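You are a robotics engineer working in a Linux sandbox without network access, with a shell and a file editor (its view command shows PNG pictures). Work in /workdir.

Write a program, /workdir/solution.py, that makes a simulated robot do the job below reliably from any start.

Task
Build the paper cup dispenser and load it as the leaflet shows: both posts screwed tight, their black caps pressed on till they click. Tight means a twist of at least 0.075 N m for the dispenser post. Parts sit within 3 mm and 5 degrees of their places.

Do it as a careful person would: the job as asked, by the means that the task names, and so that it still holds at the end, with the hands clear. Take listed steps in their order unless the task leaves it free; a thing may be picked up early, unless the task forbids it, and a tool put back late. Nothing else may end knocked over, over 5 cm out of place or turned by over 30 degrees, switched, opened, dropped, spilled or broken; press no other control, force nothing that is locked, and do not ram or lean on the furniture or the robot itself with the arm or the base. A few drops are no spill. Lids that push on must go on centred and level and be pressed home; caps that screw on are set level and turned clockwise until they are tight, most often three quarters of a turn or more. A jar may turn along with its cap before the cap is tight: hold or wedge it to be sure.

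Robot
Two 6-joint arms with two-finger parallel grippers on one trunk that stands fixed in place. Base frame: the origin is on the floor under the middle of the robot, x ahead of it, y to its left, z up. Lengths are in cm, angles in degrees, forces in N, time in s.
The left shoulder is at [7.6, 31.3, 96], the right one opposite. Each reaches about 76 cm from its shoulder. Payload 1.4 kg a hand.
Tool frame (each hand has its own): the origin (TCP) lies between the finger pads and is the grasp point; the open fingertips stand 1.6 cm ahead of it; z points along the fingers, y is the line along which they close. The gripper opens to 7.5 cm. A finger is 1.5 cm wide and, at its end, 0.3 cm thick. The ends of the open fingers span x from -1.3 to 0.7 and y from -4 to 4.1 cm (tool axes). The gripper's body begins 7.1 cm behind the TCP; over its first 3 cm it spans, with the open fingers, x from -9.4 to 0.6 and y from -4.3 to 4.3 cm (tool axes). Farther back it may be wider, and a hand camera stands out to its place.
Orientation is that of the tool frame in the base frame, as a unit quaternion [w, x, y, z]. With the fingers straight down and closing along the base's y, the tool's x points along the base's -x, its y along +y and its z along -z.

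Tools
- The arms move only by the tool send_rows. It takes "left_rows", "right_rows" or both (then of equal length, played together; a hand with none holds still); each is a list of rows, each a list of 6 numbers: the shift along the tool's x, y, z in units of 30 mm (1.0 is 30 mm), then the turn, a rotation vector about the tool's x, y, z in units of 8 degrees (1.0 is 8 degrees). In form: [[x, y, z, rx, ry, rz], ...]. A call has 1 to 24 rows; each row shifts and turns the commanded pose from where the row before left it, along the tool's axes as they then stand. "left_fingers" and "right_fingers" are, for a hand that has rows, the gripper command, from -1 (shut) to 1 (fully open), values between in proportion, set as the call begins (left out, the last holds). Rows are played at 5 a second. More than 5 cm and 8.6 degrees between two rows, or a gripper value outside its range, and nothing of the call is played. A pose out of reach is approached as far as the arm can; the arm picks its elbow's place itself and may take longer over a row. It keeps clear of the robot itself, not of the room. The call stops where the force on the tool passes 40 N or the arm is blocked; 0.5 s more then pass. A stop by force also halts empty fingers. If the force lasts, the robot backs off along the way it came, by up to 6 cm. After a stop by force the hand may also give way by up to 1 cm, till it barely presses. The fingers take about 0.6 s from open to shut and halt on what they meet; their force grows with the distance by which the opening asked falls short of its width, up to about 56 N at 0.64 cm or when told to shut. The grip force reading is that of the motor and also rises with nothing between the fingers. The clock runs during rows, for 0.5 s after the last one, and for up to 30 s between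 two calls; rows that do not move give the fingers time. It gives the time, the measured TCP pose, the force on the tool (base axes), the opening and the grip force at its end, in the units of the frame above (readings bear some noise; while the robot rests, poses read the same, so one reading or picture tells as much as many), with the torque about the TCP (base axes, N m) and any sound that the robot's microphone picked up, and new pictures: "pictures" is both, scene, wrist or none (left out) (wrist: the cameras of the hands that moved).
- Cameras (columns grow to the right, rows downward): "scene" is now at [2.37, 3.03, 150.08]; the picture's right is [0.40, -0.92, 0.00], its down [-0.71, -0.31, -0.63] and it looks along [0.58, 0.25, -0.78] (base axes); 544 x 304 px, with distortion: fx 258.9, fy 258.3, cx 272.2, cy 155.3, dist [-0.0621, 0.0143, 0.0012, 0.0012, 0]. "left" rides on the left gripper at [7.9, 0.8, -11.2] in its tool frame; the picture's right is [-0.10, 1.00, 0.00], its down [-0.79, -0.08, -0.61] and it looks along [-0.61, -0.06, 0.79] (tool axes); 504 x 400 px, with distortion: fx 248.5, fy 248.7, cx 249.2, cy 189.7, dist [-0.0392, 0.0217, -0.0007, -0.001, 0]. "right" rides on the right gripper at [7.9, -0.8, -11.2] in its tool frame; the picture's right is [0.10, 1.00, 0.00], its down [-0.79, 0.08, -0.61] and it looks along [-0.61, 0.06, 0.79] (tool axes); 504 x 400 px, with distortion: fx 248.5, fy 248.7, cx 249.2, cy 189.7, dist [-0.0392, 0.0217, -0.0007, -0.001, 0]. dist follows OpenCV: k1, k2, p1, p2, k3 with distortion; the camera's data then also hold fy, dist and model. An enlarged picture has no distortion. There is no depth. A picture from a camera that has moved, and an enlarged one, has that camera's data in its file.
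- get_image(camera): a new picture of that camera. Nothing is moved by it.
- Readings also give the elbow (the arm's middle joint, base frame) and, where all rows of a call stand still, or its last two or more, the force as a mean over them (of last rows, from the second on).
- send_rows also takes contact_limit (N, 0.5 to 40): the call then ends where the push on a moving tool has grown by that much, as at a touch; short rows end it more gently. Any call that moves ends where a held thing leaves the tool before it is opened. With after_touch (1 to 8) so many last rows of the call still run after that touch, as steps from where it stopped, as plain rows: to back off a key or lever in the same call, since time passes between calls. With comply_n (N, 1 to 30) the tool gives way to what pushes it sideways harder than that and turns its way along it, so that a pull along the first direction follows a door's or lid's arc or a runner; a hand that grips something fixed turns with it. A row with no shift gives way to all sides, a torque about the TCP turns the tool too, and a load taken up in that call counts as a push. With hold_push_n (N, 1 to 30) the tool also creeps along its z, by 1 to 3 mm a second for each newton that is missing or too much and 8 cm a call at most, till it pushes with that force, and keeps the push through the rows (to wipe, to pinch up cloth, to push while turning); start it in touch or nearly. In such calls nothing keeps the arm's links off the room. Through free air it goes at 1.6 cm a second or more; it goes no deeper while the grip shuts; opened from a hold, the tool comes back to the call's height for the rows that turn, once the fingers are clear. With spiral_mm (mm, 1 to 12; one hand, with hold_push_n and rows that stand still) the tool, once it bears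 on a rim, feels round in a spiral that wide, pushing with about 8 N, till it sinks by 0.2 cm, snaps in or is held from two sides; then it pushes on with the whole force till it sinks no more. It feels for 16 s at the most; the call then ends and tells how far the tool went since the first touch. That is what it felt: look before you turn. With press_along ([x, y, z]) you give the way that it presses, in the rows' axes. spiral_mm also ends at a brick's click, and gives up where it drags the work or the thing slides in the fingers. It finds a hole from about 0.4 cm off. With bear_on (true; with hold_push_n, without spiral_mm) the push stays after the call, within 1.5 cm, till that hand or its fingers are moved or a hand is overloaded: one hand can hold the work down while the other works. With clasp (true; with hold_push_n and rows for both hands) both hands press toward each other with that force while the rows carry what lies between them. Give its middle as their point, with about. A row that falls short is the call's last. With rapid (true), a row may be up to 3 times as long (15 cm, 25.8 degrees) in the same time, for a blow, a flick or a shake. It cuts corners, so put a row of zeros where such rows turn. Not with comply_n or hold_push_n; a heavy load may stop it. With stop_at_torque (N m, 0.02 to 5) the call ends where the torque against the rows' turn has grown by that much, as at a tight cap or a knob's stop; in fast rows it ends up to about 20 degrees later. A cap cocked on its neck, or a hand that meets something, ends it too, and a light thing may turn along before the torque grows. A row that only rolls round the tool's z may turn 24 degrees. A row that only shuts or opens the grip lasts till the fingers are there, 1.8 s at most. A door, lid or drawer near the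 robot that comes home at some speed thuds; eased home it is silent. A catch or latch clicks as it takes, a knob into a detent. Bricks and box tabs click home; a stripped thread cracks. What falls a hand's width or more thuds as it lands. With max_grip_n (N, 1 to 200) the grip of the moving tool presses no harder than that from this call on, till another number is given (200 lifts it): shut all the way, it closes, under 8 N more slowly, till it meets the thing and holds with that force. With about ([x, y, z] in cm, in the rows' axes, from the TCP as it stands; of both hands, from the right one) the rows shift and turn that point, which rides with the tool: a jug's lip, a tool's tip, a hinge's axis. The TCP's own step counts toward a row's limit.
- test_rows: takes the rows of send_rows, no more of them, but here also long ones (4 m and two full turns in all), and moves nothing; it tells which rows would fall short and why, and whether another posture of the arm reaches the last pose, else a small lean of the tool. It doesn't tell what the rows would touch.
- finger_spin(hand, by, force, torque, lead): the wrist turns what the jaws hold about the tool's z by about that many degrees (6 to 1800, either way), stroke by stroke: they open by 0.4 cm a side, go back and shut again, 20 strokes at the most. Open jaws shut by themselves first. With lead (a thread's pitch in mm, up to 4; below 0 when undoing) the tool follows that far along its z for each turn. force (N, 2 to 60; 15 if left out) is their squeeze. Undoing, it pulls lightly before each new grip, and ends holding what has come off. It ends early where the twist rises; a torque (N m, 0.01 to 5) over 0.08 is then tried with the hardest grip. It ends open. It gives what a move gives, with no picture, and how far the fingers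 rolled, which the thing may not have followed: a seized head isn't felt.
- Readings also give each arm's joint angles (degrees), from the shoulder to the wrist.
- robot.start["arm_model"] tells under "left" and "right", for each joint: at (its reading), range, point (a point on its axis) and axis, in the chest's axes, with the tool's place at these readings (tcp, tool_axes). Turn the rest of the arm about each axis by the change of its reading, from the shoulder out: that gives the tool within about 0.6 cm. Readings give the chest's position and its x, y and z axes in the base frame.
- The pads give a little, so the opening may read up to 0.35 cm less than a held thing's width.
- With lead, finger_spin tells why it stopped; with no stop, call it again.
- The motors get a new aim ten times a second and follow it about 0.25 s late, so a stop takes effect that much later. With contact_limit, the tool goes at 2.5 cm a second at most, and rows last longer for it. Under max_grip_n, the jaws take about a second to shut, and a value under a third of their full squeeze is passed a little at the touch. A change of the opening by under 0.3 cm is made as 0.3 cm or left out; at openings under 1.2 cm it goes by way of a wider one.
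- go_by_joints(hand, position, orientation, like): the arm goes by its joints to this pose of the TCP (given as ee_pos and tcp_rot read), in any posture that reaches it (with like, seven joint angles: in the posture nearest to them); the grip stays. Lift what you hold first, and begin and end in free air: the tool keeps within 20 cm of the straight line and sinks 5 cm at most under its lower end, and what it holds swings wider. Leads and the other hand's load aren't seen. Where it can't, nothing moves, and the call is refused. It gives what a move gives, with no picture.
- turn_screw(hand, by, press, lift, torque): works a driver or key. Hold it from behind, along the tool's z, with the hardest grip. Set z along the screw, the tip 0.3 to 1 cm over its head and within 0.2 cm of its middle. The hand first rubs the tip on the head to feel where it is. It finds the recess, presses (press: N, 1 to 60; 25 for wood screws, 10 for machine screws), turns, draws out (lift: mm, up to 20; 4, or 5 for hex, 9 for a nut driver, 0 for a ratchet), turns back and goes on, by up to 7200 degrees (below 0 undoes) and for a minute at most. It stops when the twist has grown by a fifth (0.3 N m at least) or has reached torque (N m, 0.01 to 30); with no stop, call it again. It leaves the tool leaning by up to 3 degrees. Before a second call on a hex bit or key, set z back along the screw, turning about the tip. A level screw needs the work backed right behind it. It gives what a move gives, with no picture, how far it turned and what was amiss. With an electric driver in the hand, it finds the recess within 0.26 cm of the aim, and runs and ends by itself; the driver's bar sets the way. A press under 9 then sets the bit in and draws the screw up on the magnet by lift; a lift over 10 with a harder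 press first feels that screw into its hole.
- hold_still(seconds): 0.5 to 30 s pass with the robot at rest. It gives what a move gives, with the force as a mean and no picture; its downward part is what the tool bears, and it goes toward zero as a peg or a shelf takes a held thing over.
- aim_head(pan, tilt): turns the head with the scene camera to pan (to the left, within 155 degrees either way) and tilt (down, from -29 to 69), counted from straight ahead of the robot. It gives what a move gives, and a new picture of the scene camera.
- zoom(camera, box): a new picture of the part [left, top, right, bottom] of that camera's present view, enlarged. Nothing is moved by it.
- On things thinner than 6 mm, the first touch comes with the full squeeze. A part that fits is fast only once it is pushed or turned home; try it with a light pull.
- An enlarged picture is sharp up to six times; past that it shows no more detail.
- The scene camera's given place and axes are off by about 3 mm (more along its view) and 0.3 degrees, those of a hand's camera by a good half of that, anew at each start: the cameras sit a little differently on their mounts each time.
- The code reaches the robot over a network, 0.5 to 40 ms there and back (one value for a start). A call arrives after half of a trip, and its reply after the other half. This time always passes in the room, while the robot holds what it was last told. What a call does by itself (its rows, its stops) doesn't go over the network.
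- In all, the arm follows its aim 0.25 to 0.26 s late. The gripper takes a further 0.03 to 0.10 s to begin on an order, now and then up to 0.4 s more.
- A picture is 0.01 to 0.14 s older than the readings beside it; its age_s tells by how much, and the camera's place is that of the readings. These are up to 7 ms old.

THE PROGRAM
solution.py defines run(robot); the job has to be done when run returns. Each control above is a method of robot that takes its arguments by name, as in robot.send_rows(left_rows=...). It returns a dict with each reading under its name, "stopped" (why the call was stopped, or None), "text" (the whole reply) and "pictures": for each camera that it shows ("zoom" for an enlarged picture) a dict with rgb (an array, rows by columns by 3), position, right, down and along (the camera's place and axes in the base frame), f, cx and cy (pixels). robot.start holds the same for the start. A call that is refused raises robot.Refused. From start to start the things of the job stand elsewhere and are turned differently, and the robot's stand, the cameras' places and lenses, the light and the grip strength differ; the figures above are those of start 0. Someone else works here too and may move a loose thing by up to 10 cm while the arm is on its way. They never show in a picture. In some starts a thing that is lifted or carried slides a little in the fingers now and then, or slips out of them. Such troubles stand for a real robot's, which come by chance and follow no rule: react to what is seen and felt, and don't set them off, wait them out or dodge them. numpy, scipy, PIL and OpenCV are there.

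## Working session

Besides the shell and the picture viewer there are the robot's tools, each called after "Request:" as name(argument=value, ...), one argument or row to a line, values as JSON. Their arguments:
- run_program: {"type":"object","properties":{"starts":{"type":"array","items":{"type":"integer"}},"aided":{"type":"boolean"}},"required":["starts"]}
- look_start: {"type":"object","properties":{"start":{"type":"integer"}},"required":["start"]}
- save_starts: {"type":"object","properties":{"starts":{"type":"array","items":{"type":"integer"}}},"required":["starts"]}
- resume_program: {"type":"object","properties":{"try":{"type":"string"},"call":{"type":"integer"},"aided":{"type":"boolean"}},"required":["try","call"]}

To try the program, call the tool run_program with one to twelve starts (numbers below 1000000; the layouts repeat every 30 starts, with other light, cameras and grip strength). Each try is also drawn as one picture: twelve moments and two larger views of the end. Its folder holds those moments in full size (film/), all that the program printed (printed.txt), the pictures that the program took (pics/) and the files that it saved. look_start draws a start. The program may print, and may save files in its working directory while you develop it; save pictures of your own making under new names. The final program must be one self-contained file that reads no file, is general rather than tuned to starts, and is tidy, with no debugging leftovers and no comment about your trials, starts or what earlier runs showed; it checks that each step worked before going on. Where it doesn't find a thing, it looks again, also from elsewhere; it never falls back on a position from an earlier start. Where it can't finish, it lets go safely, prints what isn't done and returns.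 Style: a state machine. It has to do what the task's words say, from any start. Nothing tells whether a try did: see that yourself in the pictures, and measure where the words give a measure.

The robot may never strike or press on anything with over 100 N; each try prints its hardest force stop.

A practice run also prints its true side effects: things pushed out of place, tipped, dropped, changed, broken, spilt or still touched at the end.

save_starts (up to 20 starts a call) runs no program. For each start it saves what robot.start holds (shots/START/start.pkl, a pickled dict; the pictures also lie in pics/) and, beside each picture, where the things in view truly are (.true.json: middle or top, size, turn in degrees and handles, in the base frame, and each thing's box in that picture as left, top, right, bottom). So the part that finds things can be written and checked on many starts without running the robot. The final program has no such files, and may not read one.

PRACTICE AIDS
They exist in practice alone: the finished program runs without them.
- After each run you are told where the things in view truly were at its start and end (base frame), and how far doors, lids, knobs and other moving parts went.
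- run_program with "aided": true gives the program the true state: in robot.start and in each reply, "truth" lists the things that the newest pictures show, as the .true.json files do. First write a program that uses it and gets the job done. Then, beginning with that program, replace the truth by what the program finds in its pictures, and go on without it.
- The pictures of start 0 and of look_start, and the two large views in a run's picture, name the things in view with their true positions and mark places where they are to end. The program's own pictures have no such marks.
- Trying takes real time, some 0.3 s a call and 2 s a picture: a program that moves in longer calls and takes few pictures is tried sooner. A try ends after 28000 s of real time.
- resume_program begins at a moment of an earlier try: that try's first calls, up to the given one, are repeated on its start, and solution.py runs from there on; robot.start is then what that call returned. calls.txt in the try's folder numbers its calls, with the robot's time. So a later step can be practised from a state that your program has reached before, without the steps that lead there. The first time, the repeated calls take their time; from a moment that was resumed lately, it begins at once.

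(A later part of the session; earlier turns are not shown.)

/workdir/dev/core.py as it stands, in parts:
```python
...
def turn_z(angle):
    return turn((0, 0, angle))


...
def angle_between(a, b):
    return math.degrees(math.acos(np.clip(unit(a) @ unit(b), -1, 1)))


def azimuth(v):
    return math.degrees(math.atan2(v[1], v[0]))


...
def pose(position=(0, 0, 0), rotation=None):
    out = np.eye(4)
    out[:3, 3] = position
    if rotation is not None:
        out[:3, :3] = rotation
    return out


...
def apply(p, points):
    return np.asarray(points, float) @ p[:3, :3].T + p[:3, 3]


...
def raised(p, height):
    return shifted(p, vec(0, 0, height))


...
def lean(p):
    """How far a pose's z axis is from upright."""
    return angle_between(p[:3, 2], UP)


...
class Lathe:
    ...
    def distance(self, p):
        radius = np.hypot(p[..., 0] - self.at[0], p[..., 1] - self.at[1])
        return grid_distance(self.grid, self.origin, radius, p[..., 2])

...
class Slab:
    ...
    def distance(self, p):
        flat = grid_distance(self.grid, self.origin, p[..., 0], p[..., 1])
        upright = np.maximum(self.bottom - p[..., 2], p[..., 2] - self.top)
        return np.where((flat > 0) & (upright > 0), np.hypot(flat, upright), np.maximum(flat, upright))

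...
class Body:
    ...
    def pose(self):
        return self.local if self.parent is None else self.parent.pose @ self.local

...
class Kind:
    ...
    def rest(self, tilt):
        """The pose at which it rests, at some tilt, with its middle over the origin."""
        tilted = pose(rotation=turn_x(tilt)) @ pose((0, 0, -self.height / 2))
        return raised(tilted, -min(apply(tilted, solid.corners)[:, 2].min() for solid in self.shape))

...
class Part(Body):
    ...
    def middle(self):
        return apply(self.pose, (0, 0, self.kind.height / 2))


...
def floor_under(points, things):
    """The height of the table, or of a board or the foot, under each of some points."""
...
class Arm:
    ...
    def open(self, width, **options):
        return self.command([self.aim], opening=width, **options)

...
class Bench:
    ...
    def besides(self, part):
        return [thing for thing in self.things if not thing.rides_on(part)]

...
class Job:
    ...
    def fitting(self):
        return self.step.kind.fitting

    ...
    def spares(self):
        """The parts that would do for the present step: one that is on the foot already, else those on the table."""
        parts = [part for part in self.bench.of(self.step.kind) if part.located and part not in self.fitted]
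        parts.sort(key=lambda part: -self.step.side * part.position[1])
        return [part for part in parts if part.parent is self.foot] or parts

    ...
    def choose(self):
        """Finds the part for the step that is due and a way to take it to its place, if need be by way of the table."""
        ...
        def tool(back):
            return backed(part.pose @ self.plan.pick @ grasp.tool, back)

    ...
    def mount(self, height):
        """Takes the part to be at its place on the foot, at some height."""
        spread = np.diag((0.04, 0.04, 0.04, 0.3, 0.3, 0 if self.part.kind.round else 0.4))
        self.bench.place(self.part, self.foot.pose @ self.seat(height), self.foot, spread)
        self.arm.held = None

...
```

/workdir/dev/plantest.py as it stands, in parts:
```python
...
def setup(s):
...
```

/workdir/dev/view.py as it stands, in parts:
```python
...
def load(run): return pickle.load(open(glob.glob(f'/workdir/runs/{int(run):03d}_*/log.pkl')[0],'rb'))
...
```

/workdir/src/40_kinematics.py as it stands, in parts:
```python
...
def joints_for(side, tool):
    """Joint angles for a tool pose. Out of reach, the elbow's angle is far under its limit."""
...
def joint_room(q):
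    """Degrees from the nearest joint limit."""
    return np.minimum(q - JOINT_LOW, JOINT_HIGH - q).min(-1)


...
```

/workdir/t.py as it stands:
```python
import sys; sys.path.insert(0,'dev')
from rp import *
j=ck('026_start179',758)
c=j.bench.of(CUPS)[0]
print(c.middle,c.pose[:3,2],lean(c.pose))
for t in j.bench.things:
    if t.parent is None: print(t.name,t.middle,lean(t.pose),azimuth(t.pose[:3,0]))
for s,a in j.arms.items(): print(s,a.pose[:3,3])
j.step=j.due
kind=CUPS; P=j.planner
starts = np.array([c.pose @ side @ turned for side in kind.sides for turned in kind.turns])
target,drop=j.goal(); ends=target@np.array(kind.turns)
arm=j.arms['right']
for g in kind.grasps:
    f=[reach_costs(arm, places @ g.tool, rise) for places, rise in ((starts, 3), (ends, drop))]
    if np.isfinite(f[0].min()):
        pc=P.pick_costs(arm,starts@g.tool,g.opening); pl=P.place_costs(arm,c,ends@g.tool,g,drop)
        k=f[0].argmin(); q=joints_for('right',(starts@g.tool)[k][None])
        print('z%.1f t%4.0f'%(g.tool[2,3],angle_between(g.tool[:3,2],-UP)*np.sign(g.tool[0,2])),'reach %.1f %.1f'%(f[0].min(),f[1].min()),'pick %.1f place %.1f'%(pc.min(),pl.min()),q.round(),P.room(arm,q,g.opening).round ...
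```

```bash
cd /workdir; python dev/view.py 026_start179 758; cat dev/plantest.py; python - <<'E'
import pickle
L=pickle.load(open('/workdir/dev/layouts.pkl','rb'))
print(type(L), list(L)[:3] if isinstance(L,dict) else len(L))
for k in sorted(L):
    for t in L[k]:
        if 'cup' in t['name'] and t.get('tilt',0)>5: print(k,{a:b for a,b in t.items() if a not in('box',)})
E
```

```text
import sys; sys.path.insert(0,'/workdir/dev')
from lab import *
LAY=pickle.load(open('/workdir/dev/layouts.pkl','rb'))
class Fake:
    def aim_head(s,**k): return s.start
def setup(s):
    f=Fake(); f.start=pickle.load(open(f'/workdir/shots/{s}/start.pkl','rb')); job=Job(f); B=bodies(LAY[s]); bench=job.bench
    if sum(b.kind is POST for b in B)<2: p=[b for b in B if b.kind is POST][0]; B.append(Part(POST,shifted(p.pose,(0,-64,0))))
    if sum(b.kind is BOARD for b in B)<2: p=[b for b in B if b.kind is BOARD][0]; B.append(Part(BOARD,shifted(p.pose,(0,-50,0))))
    for b in B:
        p=[p for p in bench.of(b.kind) if not p.located][0]; T=b.pose
        if b.kind is FOOT and T[1,0]<0: T=T@pose(rotation=turn_z(180))
        if lean(T)>3 and b.kind.round:
            Rm=T[:3,:3]
            if (Rm[0,2]>0)==(b.kind is CAP) or 5<lean(T)<80 and Rm[0,2]<0: T=pose(b.middle,turn_z(180)@Rm)@pose((0,0,-b.kind.height/2))
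        bench.place(p,T,None,np.zeros((6,6)))
    bench.front=min(b.corners()[:,0].min() for b in B if b.kind is BOARD)-12
    for a in job.arms.values():
        T=mirrored(a,*LOOKOUTS[0]); a.body.shape,a.space=a.shape_at(T),a.space_at(T)
    bench.examine=lambda p:None
    return job
if __name__=='__main__':
  for s in (map(int,sys.argv[1:]) if sys.argv[1:] else range(30)):
    job=setup(s); out=[]; t0=time.time()
    for st in STEPS:
        try:
            while 1:
                nxt=job.look_ahead(); nxt==job.choose and job.choose(); t=job.plan; th=angle_between(t.grasp.tool[:3,2],-UP)*np.sign(t.grasp.tool[0,2])
                out.append('%s:%s%.1f/%d%s'%(job.part.name[:3],t.arm.side[0],t.cost,th,'' if job.plan.direct else '>>(%d,%d,%d)'%(*t.place[:2,3],lean(t.place))))
                if job.plan.direct: break
                job.part.put(raised(t.place,-0.05))
        except Setback as e: out.append('**'+str(e)); job.part=[p for p in job.bench.of(st.kind) if p not in job.fitted][0]
        job.mount(st.kind.fitting.seat); job.fitted.append(job.part)
    print(s,job.foot.position[:2].round(),' '.join(out),'%.0fs'%(time.time()-t0),flush=True)
<class 'dict'> [0, 1, 2]
5 {'name': 'tasting cup stack', 'centre': [54.8, -1.7, 75.4], 'size': [4.9, 4.9, 11.2], 'yaw': 176.0, 'tilt': 90, 'foot_top_z': [72.0, 78.8]}
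24 {'name': 'tasting cup stack', 'centre': [56.3, 12.4, 75.4], 'size': [4.9, 4.9, 11.2], 'yaw': -42.0, 'tilt': 90, 'foot_top_z': [72.5, 78.2]}
29 {'name': 'tasting cup stack', 'centre': [66.9, -9.1, 76.5], 'size': [4.9, 4.9, 11.2], 'yaw': -137.0, 'tilt': 70, 'foot_top_z': [71.6, 81.4]}
```

View /workdir/m.png

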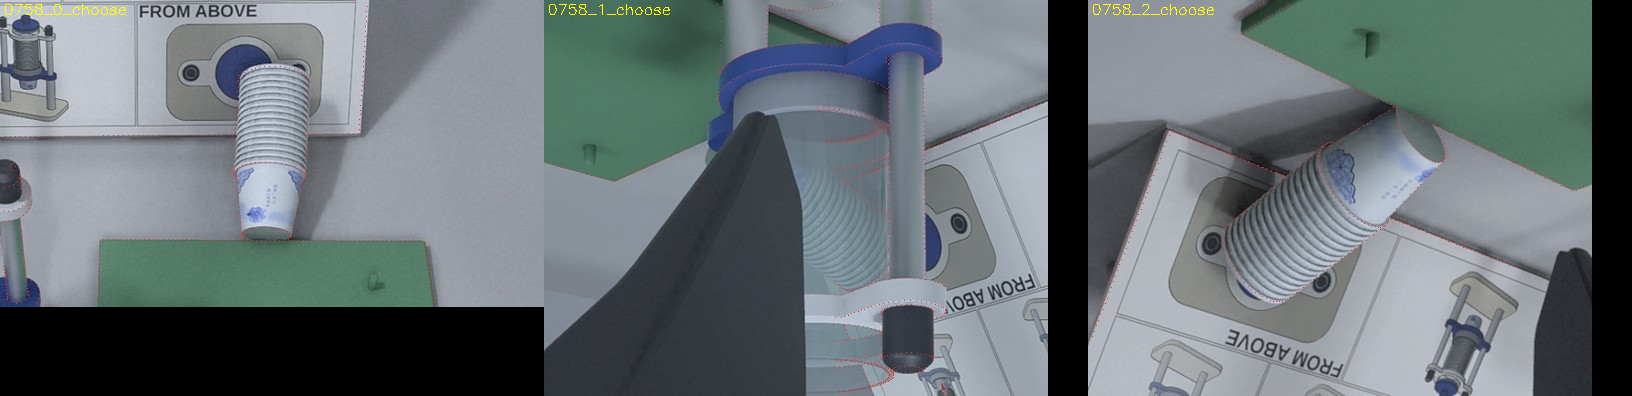

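```bash
cd /workdir; cat src/40_kinematics.py; cat >> t.py <<'E'
for g in kind.grasps:
    t=angle_between(g.tool[:3,2],-UP)*np.sign(g.tool[0,2])
    if abs(t)>75:
        T=starts@g.tool; k=np.argmin(T[:,2,2]); q=joints_for('right',T[k][None]); print('z%.1f t%4.0f'%(g.tool[2,3],t),T[k][:3,3],T[k][:3,2],q.round(),joint_room(q))
E
OMP_NUM_THREADS=1 python t.py | tail -24
```

```text
# ---------------------------------------------------------------- arm kinematics
# Joints, alike for both arms: swivel, shoulder, elbow, wrist pitch, wrist yaw, roll.
# All functions take single values or stacks of them.

ARM_BASE = {'left': vec(6, 30, 96), 'right': vec(6, -30, 96)}
SHOULDER_OUT, UPPER_ARM, FOREARM, WRIST_LINK, WRIST_TO_TCP = 2.0, 26.4, vec(24.5, 0, 6), 7.4, vec(-4.4, 0, -16.63)
PLAY = 0.2
JOINT_LOW, JOINT_HIGH = vec(-100, -45, 28, -88, -88, -118), vec(100, 118, 162, 88, 88, 118)


def about(axis, angle):
    c, s = np.cos(np.radians(angle)), np.sin(np.radians(angle))
    i, j = (axis + 1) % 3, (axis + 2) % 3
    out = np.zeros(np.shape(angle) + (3, 3))
    out[..., axis, axis], out[..., i, i], out[..., j, j], out[..., i, j], out[..., j, i] = 1, c, c, -s, s
    return out


def linkage(side, q):
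    """The tool's pose, and a point and the direction of each joint's axis."""
    swivel = about(2, q[..., 0])
    pitch = swivel @ about(1, q[..., 1] + q[..., 2] + q[..., 3] - 180)
    rolled = pitch @ about(0, q[..., 4]) @ about(2, q[..., 5])
    shoulder = ARM_BASE[side] + SHOULDER_OUT * swivel[..., 0]
    elbow = shoulder + UPPER_ARM * (swivel @ about(1, q[..., 1]))[..., 2]
    wrist = elbow + swivel @ about(1, q[..., 1] + q[..., 2] - 90) @ FOREARM
    cross = wrist - WRIST_LINK * pitch[..., 2]
    tool = np.zeros(q.shape[:-1] + (4, 4))
    tool[..., :3, :3], tool[..., :3, 3], tool[..., 3, 3] = rolled @ FINGERS_DOWN, cross + rolled @ WRIST_TO_TCP, 1
    points = np.stack([0 * cross + ARM_BASE[side], shoulder, elbow, wrist, cross, cross], -2)
    axes = np.stack([swivel[..., 2]] + 3 * [swivel[..., 1]] + [pitch[..., 0], rolled[..., 2]], -2)
    return tool, points, axes


def forward(side, q):
    return linkage(side, q)[0]


def joints_for(side, tool):
    """Joint angles for a tool pose. Out of reach, the elbow's angle is far under its limit."""
    rolled = tool[..., :3, :3] @ FINGERS_DOWN
    cross = tool[..., :3, 3] - rolled @ WRIST_TO_TCP - ARM_BASE[side]
    swivel = np.degrees(np.arctan2(cross[..., 1], cross[..., 0]))
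    local = about(2, -swivel) @ rolled
    yaw = -np.degrees(np.arcsin(np.clip(local[..., 1, 2], -1, 1)))
    pitch = np.arctan2(local[..., 0, 2], local[..., 2, 2])
    roll = np.degrees(np.arctan2(local[..., 1, 0], local[..., 1, 1]))
    out = np.hypot(cross[..., 0], cross[..., 1]) - SHOULDER_OUT + WRIST_LINK * np.sin(pitch)
    up = cross[..., 2] + WRIST_LINK * np.cos(pitch)
    length = norm(FOREARM)
    cosine = (out ** 2 + up ** 2 - UPPER_ARM ** 2 - length ** 2) / (2 * UPPER_ARM * length)
    bend = np.arccos(np.clip(cosine, -1, 1))
    shoulder = np.degrees(np.arctan2(out, up) - np.arctan2(length * np.sin(bend), UPPER_ARM + length * np.cos(bend)))
    elbow = np.degrees(bend + math.atan2(FOREARM[2], FOREARM[0]))
    wrist = np.degrees(pitch) + 180 - shoulder - elbow
    return np.stack([swivel, shoulder, elbow - 100 * np.maximum(cosine - 1, 0), wrist, yaw, roll], -1)


def joint_room(q):
    """Degrees from the nearest joint limit."""
    return np.minimum(q - JOINT_LOW, JOINT_HIGH - q).min(-1)


def screws(tool, points, axes):
    """Steps of the tool, in its own axes, for a degree of turn about each of some lines."""
    return np.c_[np.radians(np.cross(axes, tool[:3, 3] - points)) @ tool[:3, :3], axes @ tool[:3, :3]].T


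PALM = [box((-9.4, 0.7), (-4.3, 4.3), (-10.1, -6.5)), box((-7.6, -1.2), (-3.2, 3.2), (-20, -10))]


class Hand(Body):
    """A hand, which truly is some way from where the motors say.

    Its terms in the filter are joint offsets, sag under gravity, shifts of base and tool, the joints'
    play, and a remainder that holds only near the present posture.
    """
    LOCAL = vec(0.09, 0.09, 0.09, 0.2, 0.2, 0.2)
    SPREAD = np.r_[0.5, 1.0, 1.0, 2.0, 2.0, 1.2, 0.15, 0.15, 1.2, 1.2, 0.3, 0.3, 0.3, 0.5, 0.5, 0.5,
                   0.1, 0.1, 0.1, 0.3, 0.3, 0.3, 0.08, 0.05, 0.05, 0.05, 0.08, 0.08, LOCAL]

    def __init__(self, side, belief):
        super().__init__(side + ' hand', pose(), PALM)
        self.side, self.belief, self.terms = side, belief, np.zeros(len(self.SPREAD))
        self.q, self.play = None, np.zeros(6)
        self.terms[22] = -0.17
        belief.reset(self, self.SPREAD)

    def basis(self, q=None, play=None):
        tool, points, axes = linkage(self.side, self.q if q is None else q)
        joints = screws(tool, points, axes)
        masses = np.vstack([points[2], points[3], apply(tool, (-4.4, 0, -12))])
        load = [np.cross(axes[j], (masses[first:] - points[j]).sum(0))[2] * 0.09
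                for j, first in ((1, 0), (2, 1), (3, 2), (4, 2))]
        shifts = np.vstack([tool[:3, :3].T, np.zeros((3, 3))])
        tilts = screws(tool, np.tile(points[0], (3, 1)), np.eye(3))
        play = self.play if play is None else play
        return np.hstack([joints, joints[:, 1:5] * load, shifts, tilts, np.eye(6), joints * play, np.eye(6)])

    def correct(self, change):
        self.terms = self.terms + change
        self.local = forward(self.side, self.q) @ twist(self.basis() @ self.terms)

    def follow(self, q):
        """Takes in new joint readings. The local remainder fades as the joints move."""
        if self.q is not None and np.abs(q - self.q).max() > 0.12:
            self.play = np.clip(self.play + (q - self.q) / PLAY, -1, 1)
            kept = math.exp(-norm(q - self.q) / 40)
            factors = np.r_[np.ones(len(self.terms) - 6), np.full(6, kept)]
            self.terms = self.terms * factors
            self.belief.scale(self, factors)
            self.belief.loosen(self, (factors < 1) * self.SPREAD * math.sqrt(max(1 - kept ** 2, 0.06)))
        self.q = q
        self.correct(0)

    def joints(self, target):
        """The joint readings at which the hand truly has this pose."""
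        q, play = joints_for(self.side, target), self.play
        for _ in range(2):
            q = joints_for(self.side, target @ inverse(twist(self.basis(q, play) @ self.terms)))
            play = np.clip(self.play + (q - self.q) / PLAY, -1, 1)
        return q
z7.0 t -98 [67.66 -9.14 76.76] [ 0.45 -0.06 -0.89] [[ 24.  75.  44.  37. -14. 155.]] [-37.15]
z7.0 t -91 [67.66 -9.14 76.76] [ 0.34 -0.05 -0.94] [[ 23.  88.  10.  61. -10. 155.]] [-36.53]
z7.0 t -84 [67.66 -9.14 76.76] [ 0.22 -0.04 -0.97] [[ 22.  87. -10.  68.  -7. 154.]] [-37.9]
z7.0 t -77 [67.66 -9.14 76.76] [ 0.1  -0.03 -0.99] [[ 21.  86. -32.  76.  -4. 155.]] [-59.61]
z7.0 t  77 [67.66 -9.14 76.76] [ 0.1  -0.03 -0.99] [[  18.   85. -105.   76.   -4.  -22.]] [-133.27]
z7.0 t  84 [67.66 -9.14 76.76] [ 0.22 -0.04 -0.97] [[ 19.  85. -79.  69.  -7. -22.]] [-107.08]
z7.0 t  91 [67.66 -9.14 76.76] [ 0.34 -0.05 -0.94] [[ 20.  85. -54.  63.  -9. -22.]] [-81.93]
z7.0 t  98 [67.66 -9.14 76.76] [ 0.45 -0.06 -0.89] [[ 20.  86. -30.  56. -12. -22.]] [-58.15]
z8.6 t -98 [69.16 -9.24 77.28] [ 0.45 -0.06 -0.89] [[ 23.  82.  28.  46. -13. 156.]] [-37.82]
z8.6 t -91 [69.16 -9.24 77.28] [ 0.34 -0.05 -0.94] [[ 22.  87.  -1.  61. -10. 155.]] [-37.18]
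z8.6 t -84 [69.16 -9.24 77.28] [ 0.22 -0.04 -0.97] [[ 22.  86. -21.  69.  -7. 155.]] [-49.37]
z8.6 t -77 [69.16 -9.24 77.28] [ 0.1  -0.03 -0.99] [[ 21.  85. -44.  76.  -4. 155.]] [-71.79]
z8.6 t  77 [69.16 -9.24 77.28] [ 0.1  -0.03 -0.99] [[  18.   85. -120.   76.   -4.  -22.]] [-147.5]
z8.6 t  84 [69.16 -9.24 77.28] [ 0.22 -0.04 -0.97] [[ 18.  85. -93.  70.  -6. -22.]] [-120.64]
z8.6 t  91 [69.16 -9.24 77.28] [ 0.34 -0.05 -0.94] [[ 19.  85. -67.  63.  -9. -22.]] [-94.81]
z8.6 t  98 [69.16 -9.24 77.28] [ 0.45 -0.06 -0.89] [[ 20.  85. -42.  56. -12. -21.]] [-70.32]
z10.0 t -98 [70.48 -9.33 77.74] [ 0.45 -0.06 -0.89] [[ 22.  89.   8.  54. -13. 156.]] [-38.38]
z10.0 t -91 [70.48 -9.33 77.74] [ 0.34 -0.05 -0.94] [[ 22.  87. -11.  62. -10. 156.]] [-38.76]
z10.0 t -84 [70.48 -9.33 77.74] [ 0.22 -0.04 -0.97] [[ 21.  86. -32.  69.  -7. 155.]] [-59.73]
z10.0 t -77 [70.48 -9.33 77.74] [ 0.1  -0.03 -0.99] [[ 20.  85. -55.  76.  -4. 156.]] [-82.76]
z10.0 t  77 [70.48 -9.33 77.74] [ 0.1  -0.03 -0.99] [[  17.   85. -132.   76.   -4.  -21.]] [-160.27]
z10.0 t  84 [70.48 -9.33 77.74] [ 0.22 -0.04 -0.97] [[  18.   85. -105.   70.   -6.  -22.]] [-132.83]
z10.0 t  91 [70.48 -9.33 77.74] [ 0.34 -0.05 -0.94] [[ 19.  85. -78.  64.  -9. -21.]] [-106.38]
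z10.0 t  98 [70.48 -9.33 77.74] [ 0.45 -0.06 -0.89] [[ 19.  85. -53.  57. -12. -21.]] [-81.29]
```

```bash
cd /workdir; grep -h "SETBACK" runs/02*/trace.txt | sed 's/^\[[^]]*\] //' | sort | uniq -c | sort -rn | head -30; ls runs | tr '\n' ' '; cat src/45_arm.py
```

```text
      4 SETBACK in pick cap the left arm did not get there
      4 SETBACK in pick cap the hand does not get to the cap
      4 SETBACK in choose cups no way to take the cups to its place
      2 SETBACK in insert blue plate the blue plate does not go in
      1 SETBACK in set_down white plate a move was stopped in row 1 (right hand): the held thing left the tool
      1 SETBACK in screw post the post is not in the fingers
      1 SETBACK in screw post the post does not get tight
      1 SETBACK in pick lid the lid is not where it was
      1 SETBACK in inspect tube the tube does not sit right
      1 SETBACK in inspect cap the cap has not clicked
      1 SETBACK in insert blue plate a move was stopped in row 13 (left hand): the force on the tool passed its limit at 40 N (the readings are from after the stop)
      1 SETBACK in carry tube the tube has slid in the fingers
      1 SETBACK in carry tube no free way for the left arm
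      1 SETBACK in carry post the post has slid in the fingers
      1 SETBACK in carry collar no free way for the left arm
003_start0 004_start13 005_start13 006_start13 007_start13 008_start13 009_start13 010_start13 011_start13 012_start13 013_start13 014_start13 015_start13 016_start13 017_start30 017_start31 017_start32 017_start33 017_start34 017_start35 017_start36 017_start37 017_start38 017_start39 017_start40 017_start41 018_start13 018_start42 018_start47 018_start50 019_start47 020_start47 021_start72 021_start75 022_start62 022_start63 022_start64 022_start65 022_start66 022_start68 022_start69 022_start70 022_start71 022_start78 022_start84 022_start89 023_start107 023_start110 023_start111 023_start91 024_start91 025_start128 025_start143 025_start144 025_start149 026_start133 026_start138 026_start173 026_start179 # ---------------------------------------------------------------- the arms

FULL_OPENING = 7.5
ARM_GAP = 3.0  # the robot refuses to bring its arms closer
JOINT_SIGN = {'left': vec(-1, 1, 1, 1, 1, 1), 'right': vec(1, 1, 1, 1, -1, -1)}
FRICTION = vec(0.19, 0.62, 0.35, 0.2, 0.3, 0.3)  # degrees by which a moving joint trails its aim
SCATTER = vec(0.035, 0.14, 0.25, 0.09, 0.11, 0.13)
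REVERSAL = vec(1.1, 1.7, 1.3, 0.8, 1.1, 1.3)  # how many times its friction a joint takes up when it turns back
STIFFNESS = np.radians(vec(80, 75, 75, 10, 10, 10))  # N m for a degree
CLOSE = vec(0.04, 0.04, 0.25, 0.9, 0.9, 0.9)  # slack in place and in turn, along and about the base's axes
LEVER = np.radians(vec(42, 45, 35, 24, 17, 10))  # how far a degree of each joint moves the hand
CAMERA_MOUNT = {side: pose((7.9, 0.8 * sign, -11.27), turn_y(-37.6) @ turn_x(3.45 * sign) @ turn_z(90 + 4.45 * sign))
                for side, sign in (('left', 1), ('right', -1))}


FINGER = np.array([(1.6, 0, 0.17), (-1.2, -2.8, 0.66), (-4.5, -8.3, 2.0), (-6.3, -9, 2.6), (-7.3, -9, 2.3)])  # z, least x, thickness


def finger_shape(sign):
    sections = [[(x, sign * y, z) for x in (back, 0.7) for y in (0, thickness)] for z, back, thickness in FINGER]
    return [Hull(sections[0] + sections[1]), Hull(sum(sections[1:], []))]


def finger_balls():
    balls = []
    for z in (1.6, 1.1, 0.6, 0, -0.6, -1.2, -1.9, -2.7, -3.6, -4.5, -5.4, -6.3):
        back, thickness = (np.interp(-z, -FINGER[:, 0], FINGER[:, k]) for k in (1, 2))
        count = 2 + int((0.7 - back) / (0.7 if z > -2 else 1.0))
        balls += [(x, y, z, 0) for x in np.linspace(back, 0.7, count) for y in (0, thickness)]
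    return np.array(balls)


def hand_balls(sign):
    """Spheres, with some margin, round the palm, the gripper's motor, the camera and its bar."""
    palm = [(x, y, -7.2, 0.85) for x in np.linspace(-8.9, 0.2, 9) for y in np.linspace(-3.8, 3.8, 8)]
    rim = [(x, y, z, r) for x, y, z, r in np.add(palm, (0, 0, -1.1, 0)) if abs(y) > 3.7 or abs(x + 4.35) > 4.5]
    motor = [(-4.4, 0, z, 3.4) for z in np.arange(-10.5, -21, -2)]
    bar = [(x, sign * 0.06 * (x + 4.4), -12.3, 0.85) for x in np.arange(-1, 8, 0.9)]
    return np.array(palm + rim + motor + bar + [(8.9, sign * y, -12.1, 1.8) for y in (0.2, 1.4)])


def limb_balls(side, q):
    """Spheres round the wrist and the forearm."""
    _, points, axes = linkage(side, q)
    elbow, wrist, cross = points[:, 2], points[:, 3], points[:, 4]
    balls = [(cross - 4.5 * axes[:, 4], 3.6), (cross - 7.5 * axes[:, 4], 3.8), ((cross + wrist) / 2, 4.5)]
    balls += [(wrist + share * (elbow - wrist), 5.5) for share in np.linspace(0, 1, 6)]
    return np.stack([np.c_[middle, np.full(len(q), radius)] for middle, radius in balls], 1)


FINGER_BALLS = finger_balls()


class Arm:
    """One arm. Poses given to it and read from it are true ones, as far as they are known."""

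    def __init__(self, link, side):
        self.link, self.side = link, side
        self.hand = Hand(side, link.belief)
        self.camera = Body(side + ' camera', CAMERA_MOUNT[side].copy(), parent=self.hand)
        link.belief.reset(self.camera, (0.15, 0.15, 0.2, 0.2, 0.2, 0.2))
        self.fingers = [Body('finger', pose(), finger_shape(sign), self.hand) for sign in (-1, 1)]
        self.hand_balls = hand_balls(JOINT_SIGN[side][4])
        self.body = Body(side + ' arm', pose())
        self.aim, self.lead, self.bias = None, np.zeros(6), np.zeros(6)
        self.held, self.fell_short = None, False

    @property
    def pose(self):
        return self.hand.local

    @property
    def q(self):
        return self.hand.q

    def take_readings(self, reply):
        self.opening, self.force = reply[self.side + '_gripper_width'], vec(*reply[self.side + '_wrist_force'])
        self.squeeze = reply[self.side + '_grasp_force']
        q = (vec(*reply[self.side + '_joint angles'])[[0, 1, 3, 4, 5, 6]] - (0, 0, 0, 0, 90, 0)) * JOINT_SIGN[self.side]
        tool, points, axes = linkage(self.side, q)
        shifts = tool[:3, :3] @ screws(tool, points, axes)[:3]
        miss = reply[self.side + '_ee_pos'] - tool[:3, 3]
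        self.hand.follow(q + shifts.T @ np.linalg.solve(shifts @ shifts.T + 0.01 * np.eye(3), miss))
        if self.aim is None:
            self.forget_aim()
        for finger, sign in zip(self.fingers, (-1, 1)):
            finger.local = pose((0, sign * self.opening / 2, 0))
        self.body.shape, self.space = self.shape_at(self.pose), self.space_at(self.pose)

    def shape_at(self, tool, margin=0.0):
        """The rough shape of the arm with its hand at some pose."""
        balls = self.balls(joints_for(self.side, tool[None]), self.opening)[0]
        large, small = balls[balls[:, 3] > 1], np.maximum(balls[balls[:, 3] <= 1][::3], (-np.inf,) * 3 + (0.9,))
        return [Balls(group + (0, 0, 0, margin)) for group in (large, small)]

    def space_at(self, tool):
        """The space that the other arm has to keep out of while this hand is at some pose."""
        return Body(self.body.name, pose(), self.shape_at(tool, ARM_GAP))

    def balls(self, q, opening, load=None):
        """Spheres round the arm and its load at each of some postures."""
        finger = FINGER_BALLS + (0, opening / 2, 0, 0)
        local = [finger, finger * (1, -1, 1, 1), self.hand_balls]
        if load is not None:
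            local.append(np.c_[load, np.full(len(load), 0.1)])
        local, tool = np.vstack(local), forward(self.side, q)
        middles = local[:, :3] @ tool[:, :3, :3].transpose(0, 2, 1) + tool[:, None, :3, 3]
        radii = np.broadcast_to(local[:, 3:], middles.shape[:2] + (1,))
        return np.concatenate([np.concatenate([middles, radii], -1), limb_balls(self.side, q)], 1)

    def command(self, aims, opening=None, wait=0, **options):
        """Sends the motors' aim through a list of joint angles, after some rows of waiting for the fingers."""
        rows, last = [], forward(self.side, self.aim)
        for goal in forward(self.side, np.array(aims)):
            count = math.ceil(max(np.divide(gap(last, goal), (4.9, 8.4)).max(), 1e-6))
            for target in [blend(last, goal, (k + 1) / count) for k in range(count)]:
                rows.append((untwist(inverse(last) @ target) / (3, 3, 3, 8, 8, 8)).round(6).tolist())
                last = target
        self.aim = aims[-1]
        rows = [[0, 0, 0, 0, 0, 0.02 * (-1) ** k] for k in range(wait)] + rows
        if opening is not None:
            options[self.side + '_fingers'] = float(np.clip(2 * opening / FULL_OPENING - 1, -1, 1))
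        for first in range(0, len(rows), 24):
            reply = self.link.call('send_rows', **{self.side + '_rows': rows[first:first + 24]}, **options)
            self.fell_short = any('out of reach' in key for key in reply)
            if reply['stopped']:
                self.forget_aim()
                break
            if self.fell_short:
                self.aim = self.q + self.bias + self.lead
                break
        return reply

    def forget_aim(self):
        self.aim, self.lead = self.q, np.zeros(6)

    def run(self, path, free=True, **options):
        """Moves through a list of joint angles, leading each joint by its friction."""
        before, aims = self.q, []
        for q in path:
            moving = np.abs(q - before) > 0.03
            self.lead = np.where(moving, np.sign(q - before) * FRICTION, self.lead)
            aims.append(q + self.bias + self.lead)
            before = q
        reply = self.command(aims, **options)
        if free and not reply['stopped'] and not self.fell_short:
            miss = path[-1] - self.q
            self.bias = self.bias + miss - 0.4 * np.clip(miss, -0.6, 0.6)
            drift = self.bias - 0.75 * np.clip(self.bias, -0.8, 0.8)
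            self.aim, self.bias = self.aim - drift, self.bias - drift
        return reply

    def line(self, target, step=3.5, turn_step=7.5, **options):
        """Moves the hand straight to a pose."""
        count = math.ceil(max(np.divide(gap(self.pose, target), (step, turn_step)).max(), 1e-6))
        return self.run([self.hand.joints(blend(self.pose, target, (k + 1) / count)) for k in range(count)], **options)

    def best_nudge(self, target, point, slack):
        """The joint steps that promise most, given that every joint that moves adds some scatter."""
        tool, points, axes = linkage(self.side, self.q)
        here = apply(self.pose, point)
        effect = np.c_[np.radians(np.cross(axes, here - points)), axes].T / slack[:, None]
        miss = np.r_[apply(target, point) - here, rotvec(target[:3, :3] @ self.pose[:3, :3].T)] / slack
        best, least = None, miss @ miss
        for chosen in itertools.product((False, True), repeat=6):
            if any(chosen):
                columns = effect[:, list(chosen)]
                steps = np.linalg.solve(columns.T @ columns + 0.3 * np.eye(sum(chosen)), columns.T @ miss)
                cost = norm(miss - columns @ steps) ** 2 + norm(columns * SCATTER[list(chosen)]) ** 2
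                if cost < least:
                    best, least = np.zeros(6), cost
                    best[list(chosen)] = steps
        return best, norm(miss)

    def nudge(self, steps):
        moving = steps != 0
        reverse = moving & (np.sign(steps) != np.sign(self.lead))
        self.lead = np.where(moving, np.sign(steps) * FRICTION, self.lead)
        change = min(0.85, 2.5 / np.abs(steps).max()) * steps + reverse * self.lead * REVERSAL
        self.command([self.aim + change * share for share in (0.7, 1)])

    def settle(self, target, point=(0, 0, 0), slack=CLOSE, tries=8):
        """Nudges the joints until a point of the hand is within some slack of where the target has it."""
        for _ in range(tries):
            steps, miss = self.best_nudge(target, point, slack)
            if steps is None or miss < 1:
                return True
            self.nudge(steps)
            if self.fell_short:
                break
            self.bias = np.where(steps != 0, np.clip(self.aim - self.q - self.lead, self.bias - 0.2, self.bias + 0.2), self.bias)
        return False

    def owed(self, point):
        """How far the aim lies under the hand, friction apart. It grows where the hand is held up."""
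        here, aimed = forward(self.side, np.array([self.q, self.aim - self.bias - self.lead]))
        return (apply(here, point) - apply(aimed, point))[2]

    def feed(self, target, point, slack=None, push=0.8):
        """Sinks with a point over its target and tells whether it got there. With a slack, it steers closely on the way."""
        for _ in range(40):
            height, owed = -self.miss(target, point)[2], max(self.owed(point), 0)
            if height < 0.06 or owed > push:
                break
            steps = None if slack is None else self.best_nudge(raised(target, height - 0.25), point, slack * (1.5, 1.5, 0.3, 1, 1, 1))[0]
            if steps is None:
                stride = min(0.8, height + 0.1, push + 0.4 - owed)
                self.run([self.hand.joints(raised(target, height - owed - share * stride)) for share in (0.5, 1)], free=False)
            else:
                self.nudge(steps)
            if self.fell_short:
                break
        return height < 0.06

    def flex(self, force, point):
        """How far the aim has to lead the joints for a point of the hand to push with some force."""
        _, points, axes = linkage(self.side, self.q)
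        return np.cross(axes, (apply(self.pose, point) - points) / 100) @ force / STIFFNESS

    def wiggle(self, point, force, twist_too=0.0):
        """Pushes a point of the hand sideways, round and round and ever harder, so that what it holds finds its hole."""
        share = np.linspace(0.15, 1, 22)
        turning = np.linalg.solve(screws(*linkage(self.side, self.q)), np.r_[np.cross(point, self.pose[2, :3]) * math.pi / 180, self.pose[2, :3]])
        aims = [self.aim + s * (self.flex(force * heading(50 * k), point) + twist_too * math.sin(1.3 * k) * turning) for k, s in enumerate(share)]
        return self.command(aims + [self.aim])

    def press(self, point, force):
        """Pushes straight down with a point of the hand and eases off again."""
        lead = self.flex(-force * UP, point)
        return self.command([self.aim + share * lead for share in (0.2, 0.4, 0.6, 0.8, 0.95, 1, 0.99, 1, 0.6, 0.3, 0)])

    def follow(self, q, room):
        """Moves along a route, the more slowly the less room there is."""
        q = np.vstack([joints_for(self.side, self.pose), q])
        strides = norm(np.diff(q, axis=0) * LEVER, axis=1)
        left = np.cumsum(strides[::-1])[::-1]
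        pace = np.minimum(np.clip(1 + 1.6 * ndimage.minimum_filter1d(room, 3), 1, 4.5), 1.2 + 0.6 * left)
        time = np.r_[0, np.cumsum(np.maximum(strides / pace, np.abs(np.diff(q, axis=0)).max(1) / 7.5))]
        moments = np.linspace(0, time[-1], math.ceil(time[-1] + 1e-6) + 1)[1:]
        tools = forward(self.side, np.stack([np.interp(moments, time, joint) for joint in q.T], 1))
        return self.run([self.hand.joints(tool) for tool in tools])

    def miss(self, target, point=(0, 0, 0)):
        return apply(target, point) - apply(self.pose, point)

    def open(self, width, **options):
        return self.command([self.aim], opening=width, **options)

    def grip(self, force):
        self.open(0, max_grip_n=force)

    @property
    def load(self):
        """Points on the part in hand, in the tool's axes."""
        return None if self.held is None else apply(self.held.local, self.held.kind.skin)


class Link:
    """The robot, with the newest readings handed on to the arms."""

    def __init__(self, robot):
        self.robot, self.belief, self.sounds = robot, Belief(), ''
        self.arms = {side: Arm(self, side) for side in ARM_BASE}
        self.hand_on(robot.start)
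        self.lenses = {**robot.start['pictures'], **self.call('aim_head', pan=0, tilt=56)['pictures']}
        self.head = Body('scene camera', camera_pose(self.lenses['scene']))
        self.belief.reset(self.head, (0.3, 0.3, 0.45, 0.3, 0.3, 0.3))

    def call(self, name, **arguments):
        reply = getattr(self.robot, name)(**arguments)
        self.hand_on(reply)
        self.sounds += str(reply.get('heard', ''))
        return reply

    def hand_on(self, reply):
        if 'left_ee_pos' in reply:
            for arm in self.arms.values():
                arm.take_readings(reply)

    def camera(self, name):
        return self.head if name == 'scene' else self.arms[name].camera

    def blockers(self, name):
        hands = [body for arm in self.arms.values() for body in [arm.hand] + arm.fingers]
        return hands + [arm.body for side, arm in self.arms.items() if side != name]

    def frame(self, name, points, border):
        """The middle and the size of the part of a camera's view that holds some points, and the whole view's size."""
        lens = self.lenses[name]
        full = vec(*lens['rgb'].shape[1::-1])
        if points is None:
            return full / 2, full, full
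        local = apply(inverse(self.camera(name).pose), points)
        flat = local[:, :2] / np.maximum(local[:, 2:], 2)
        square = np.minimum((flat ** 2).sum(1, keepdims=True), 2)
        pixels = flat * (1 + lens['dist'][0] * square + lens['dist'][1] * square ** 2) * lens['f'] + (lens['cx'], lens['cy'])
        pixels = np.clip(pixels, 0, full)
        return (pixels.min(0) + pixels.max(0)) / 2, np.ptp(pixels, axis=0) + 2 * border * lens['f'] / max(local[:, 2].mean(), 2), full

    def zoom(self, name, middle, size, full):
        middle = np.clip(middle, size / 2, full - size / 2)
        return self.call('zoom', camera=name, box=np.r_[middle - size / 2, middle + size / 2].tolist())['pictures']['zoom']

    def picture(self, name, points=None):
        """A picture from a camera: the whole view, or enlarged to some points."""
        middle, span, full = self.frame(name, points, 1.0)
        data = self.zoom(name, middle, full * np.clip((span / full).max(), 1 / 6, 1), full)
        return Picture(data, self.camera(name), self.blockers(name))

    def panorama(self, name, points, columns):
        """A sharp picture of some points, put together from enlarged ones."""
        middle, span, full = self.frame(name, points, 0)
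        counts = vec(columns, math.ceil(columns * span[1] / span[0] - 0.1))
        pitch = span / counts
        places = itertools.product(*[np.arange(count) - (count - 1) / 2 for count in counts])
        tiles = [self.zoom(name, middle + place * pitch, np.minimum(pitch + 14, full), full) for place in places]
        return Picture(stitched(tiles), self.camera(name), self.blockers(name))


def stitched(tiles):
    """One picture from some that share their camera's place and axes."""
    f = max(tile['f'] for tile in tiles)
    starts = [-vec(tile['cx'], tile['cy']) * f / tile['f'] for tile in tiles]
    ends = [start + vec(*tile['rgb'].shape[1::-1]) * f / tile['f'] for start, tile in zip(starts, tiles)]
    low = np.min(starts, 0)
    size, total = (np.max(ends, 0) - low).astype(int), 0
    for start, tile in zip(starts, tiles):
        scale = f / tile['f']
        weight = 1e-3 + np.outer(*[np.minimum(np.bartlett(count) * count / 40, 1) for count in tile['rgb'].shape[:2]]) ** 2
        layers = np.dstack([tile['rgb'] * weight[..., None], weight]).astype(np.float32)
        matrix = np.c_[scale * np.eye(2), start - low + (scale - 1) / 2]
        total = total + cv2.warpAffine(layers, matrix, tuple(size), borderMode=cv2.BORDER_REPLICATE)
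    return dict(rgb=np.rint(total[..., :3] / total[..., 3:]).astype(np.uint8), f=f, cx=-low[0], cy=-low[1])


def camera_pose(data):
    u, _, v = np.linalg.svd(np.stack([data['right'], data['down'], data['along']], 1))
    return pose(data['position'], u @ v)
```

```bash
cd /workdir; grep -l "left the tool" runs/*/trace.txt; grep -B14 -A12 "left the tool" runs/02*/trace.txt | cut -c1-200 | sed 's/^runs.//; s/.trace.txt//' | head -50; grep -B6 -A3 "post is not in the fingers" runs/02*/trace.txt | cut -c1-200| sed 's/^runs.//; s/.trace.txt//'; nproc; cat dev/ed.py
```

```text
runs/025_start128/trace.txt
025_start128-[549 793s] REVIEW
025_start128-[558 803s]   check board 0.71 board 0.62 foot 0.51 lid 0.57 white plate 0.63 cups 0.45 cap 0.36 cap 0.32
025_start128-[558 803s] LOOK_AHEAD
025_start128-[558 803s] CHOOSE
025_start128-[561 803s]   best_of white plate 0.62 from first 0.07 0.3 true-est [ 1.08  0.14 -0.02] tilt 0 z0 1.6
025_start128-[561 803s]   look ['s6', 'l6', 'r6'] all 0.68 foot 0.00/0 moved [ 0.01  0.01 -0.  ] 0.0 true-est [0.94 0.05 1.13] tilt 0 z0 0.0
025_start128-[561 803s] PICK white plate right w 2.6 at [-4.85  0.    1.98] tilt 0 cost 1.5 RELAY
025_start128-[565 812s]   look ['r1', 'r2'] all 0.68 white plate 0.75/366 moved [0.01 0.   0.01] 0.3 true-est [ 1.11  0.18 -0.02] tilt 0 z0 1.6
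025_start128-[567 814s]   look ['r2'] all 0.75 white plate 0.77/239 moved [ 0.   -0.   -0.02] 0.0 true-est [1.11 0.18 0.  ] tilt 0 z0 1.6
025_start128-[571 818s]    settle True miss [ 0.03 -0.04  0.06] lag [-0.13 -0.62  0.23 -0.2   0.03  0.03]
025_start128-[572 819s] LIFT opening 2.53
025_start128-[574 820s]   best_of white plate 0.69 from first 2.00 4.2 true-est [ 1.29  0.29 -0.41] tilt 5 z0 1.4
025_start128-[574 820s]   look ['r2'] all 0.73 white plate 0.80/129 moved [ 0.01  0.1  -0.02] 0.5 off [-27.48  13.57   2.47] lean 4.5 yaw 73.1 true-est [ 1.28  0.19 -0.39] tilt 5 z0 1.4
025_start128-[574 820s] SET_DOWN
025_start128:[575 821s]    ! ['stopped in row 1 (right hand): the held thing left the tool; the commanded pose is now the measured one']
025_start128:[575 821s] SETBACK in set_down white plate a move was stopped in row 1 (right hand): the held thing left the tool
025_start128-[575 821s] RECOVER
025_start128-[576 822s] REVIEW
025_start128-[584 826s]   check board 0.70 board 0.59 foot 0.51 lid 0.58 cups 0.45 cap 0.35 cap 0.32
025_start128-[601 826s]   look ['s1'] all 0.55 foot 0.40/39 moved [-0.  0. -0.] 0.0 true-est [0.95 0.05 1.13] tilt 0 z0 0.0
025_start128-[601 826s]   look ['l1'] all 0.63 foot 0.56/42 moved [-0.  0.  0.] 0.0 true-est [0.95 0.05 1.13] tilt 0 z0 0.0
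025_start128-[601 826s]   look ['r1'] all 0.57 foot 0.56/43 moved [-0. -0.  0.] 0.0 true-est [0.95 0.05 1.13] tilt 0 z0 0.0
025_start128-[601 826s]   look ['s3', 'l2', 'r2'] all 0.63 foot 0.66/217 moved [-0.01  0.   -0.  ] 0.0 true-est [0.96 0.05 1.13] tilt 0 z0 0.0
025_start128-[601 826s]   find white plate 0.54 [ 47.98 -28.68  75.05] lean 0 true-est [ 1.12  0.18 -0.05] tilt 0 z0 1.6
025_start128-[601 826s] LOOK_AHEAD
025_start128-[601 826s] CHOOSE
025_start128-[604 826s]   best_of white plate 0.73 from first 0.04 0.1 true-est [ 1.1   0.18 -0.04] tilt 0 z0 1.6
025_start128-[604 826s]   look ['s6', 'l6', 'r6'] all 0.67 white plate 0.83/686 moved [-0.02 -0.   -0.02] 0.1 true-est [ 1.12  0.18 -0.02] tilt 0 z0 1.6
023_start91-[184 306s]    feed True off [-0.14  0.09  1.68] lean 1.5 yaw 0.0 miss [0.12 0.11 0.12] lag [ 0.16  1.08 -0.22 -0.06  0.26 -0.15]
023_start91-[186 306s]   look ['r4', 'l5'] all 0.65 post 0.75/213 moved [ 0.16  0.1  -0.01] 1.0 off [-0.01 -0.03  1.67] lean 0.5 yaw 0.0 true-est [ 0.13 -0.26  0.01] tilt 0 z0 1.6
023_start91-[186 306s] SCREW
023_start91-[191 320s]    settle False off [-0.   0.   1.5] lean 0.3 yaw 0.0 miss [-1.45 -1.13 -3.04] lag [-0.31  3.39 -2.56  4.   -0.3   0.3 ]
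023_start91-[195 331s]    settle False off [-0.   0.   1.5] lean 0.3 yaw 0.0 miss [-2.44 -1.04 -2.81] lag [-0.01  2.82 -0.02  5.31 -0.22 -0.11]
023_start91-[196 335s]    ! ['stopped in row 15 (right hand): the torque grew by the amount asked; the commanded pose is now the measured one']
023_start91:[196 335s] SETBACK in screw post the post is not in the fingers
023_start91-[196 335s] RECOVER
023_start91-[197 336s] REVIEW
023_start91-[205 342s]   check board 0.69 board 0.54 foot 0.36 blue plate 0.48 lid 0.62 white plate 0.61 cups 0.49 collar 0.59 cap 0.39 cap 0.34 tube 0.27
2
import re
def sub(f,a,b,n=1):
    s=open('/workdir/src/'+f).read(); assert s.count(a)>=1,(f,a); assert n!=1 or s.count(a)==1,(f,a,s.count(a)); open('/workdir/src/'+f,'w').write(s.replace(a,b))
```

```bash
cd /workdir; cat > dev/droptest.py <<'E'
from plantest import *
import plantest
def trial(s,k,tilt,rng,area):
    job=setup(s); st=STEPS[k]
    for q in STEPS[:k]:
        job.step=q; job.part=job.spares()[0]; job.plan=Transfer(0,None,job.arms['left'],None,None,None); job.mount(q.kind.fitting.seat); job.fitted.append(job.part)
    job.step=st; p=job.spares()[0]
    if st.kind.count==2 and st.side==1: job.spares()[1].located=False
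    for _ in range(500):
        spot=vec(rng.uniform(*area[0]),rng.uniform(*area[1]),0)[None]; spot[:,2]=floor_under(spot,job.bench.things)
        T=pose(spot[0],turn_z(rng.uniform(0,360)))@st.kind.rest(tilt); skin=apply(T,st.kind.skin)
        if np.ptp(floor_under(skin,job.bench.things))==0 and all(t.distance(skin).min()>2.5 for t in job.bench.besides(p) if t.kind is not BOARD): break
    p.put(T); out=['(%d,%d,%d)'%(*p.middle[:2],azimuth(T[:3,2] if 1<tilt<179 else T[:3,0]))]; t0=time.time()
    try:
        for _ in range(3):
            job.choose(); t=job.plan; th=angle_between(t.grasp.tool[:3,2],-UP)*np.sign(t.grasp.tool[0,2])
            out.append('%s%.1f/%d%s'%(t.arm.side[0],t.cost,th,'' if t.direct else '>%d>'%lean(t.place)))
            if t.direct: break
            job.part.put(raised(t.place,-0.05))
    except Setback as e: out.append('**')
    return ''.join(out)+' %.0fs'%(time.time()-t0)
if __name__=='__main__':
    n=int(sys.argv[1])
    for a in sys.argv[2:]:
        k,tilt=map(int,a.split(':')); rng=np.random.default_rng(k*1000+tilt)
        print(STEPS[k].kind.name,tilt,' | '.join(trial(int(rng.choice([1,2,3,4,6,7,8,9,10,13])),k,tilt,rng,((34,66),(-35,45))) for _ in range(n)),flush=True)
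E
export OMP_NUM_THREADS=1; (timeout 550 python dev/droptest.py 5 0:90 2:0 3:180 4:90 > o1.txt 2>&1 &) ; timeout 550 python dev/droptest.py 5 6:90 6:180 8:90 9:136 9:180 > o2.txt 2>&1; sleep 5; cat o1.txt o2.txt
```

```text
cap 90 (56,-23,-102)r2.3/56 0s | (45,-7,-65)r2.2/70 0s | (36,-16,-78)r1.9/63 0s | (58,-24,-170)r4.3/-49 4s | (51,22,85)l2.1/56 0s
cap 180 (61,43,26)** 3s | (38,16,-138)** 4s | (51,-19,-61)** 5s | (51,16,6)** 5s | (59,26,166)** 4s
cups 90 (48,31,-39)l1.6/91 0s | (37,-14,-76)r0.9/56 0s | (37,-2,179)l3.2/-63 0s | (50,33,101)l0.9/49 0s | (53,25,141)l2.3/-56 0s
lid 136 (43,20,159)** 1s | (38,-6,44)** 1s | (42,15,-12)** 1s | (65,6,-107)** 1s | (55,43,-63)** 1s
lid 180 (59,0,15)** 0s | (58,35,-128)** 0s | (39,31,-48)** 0s | (52,17,-106)** 0s | (61,-17,-95)** 0s
```

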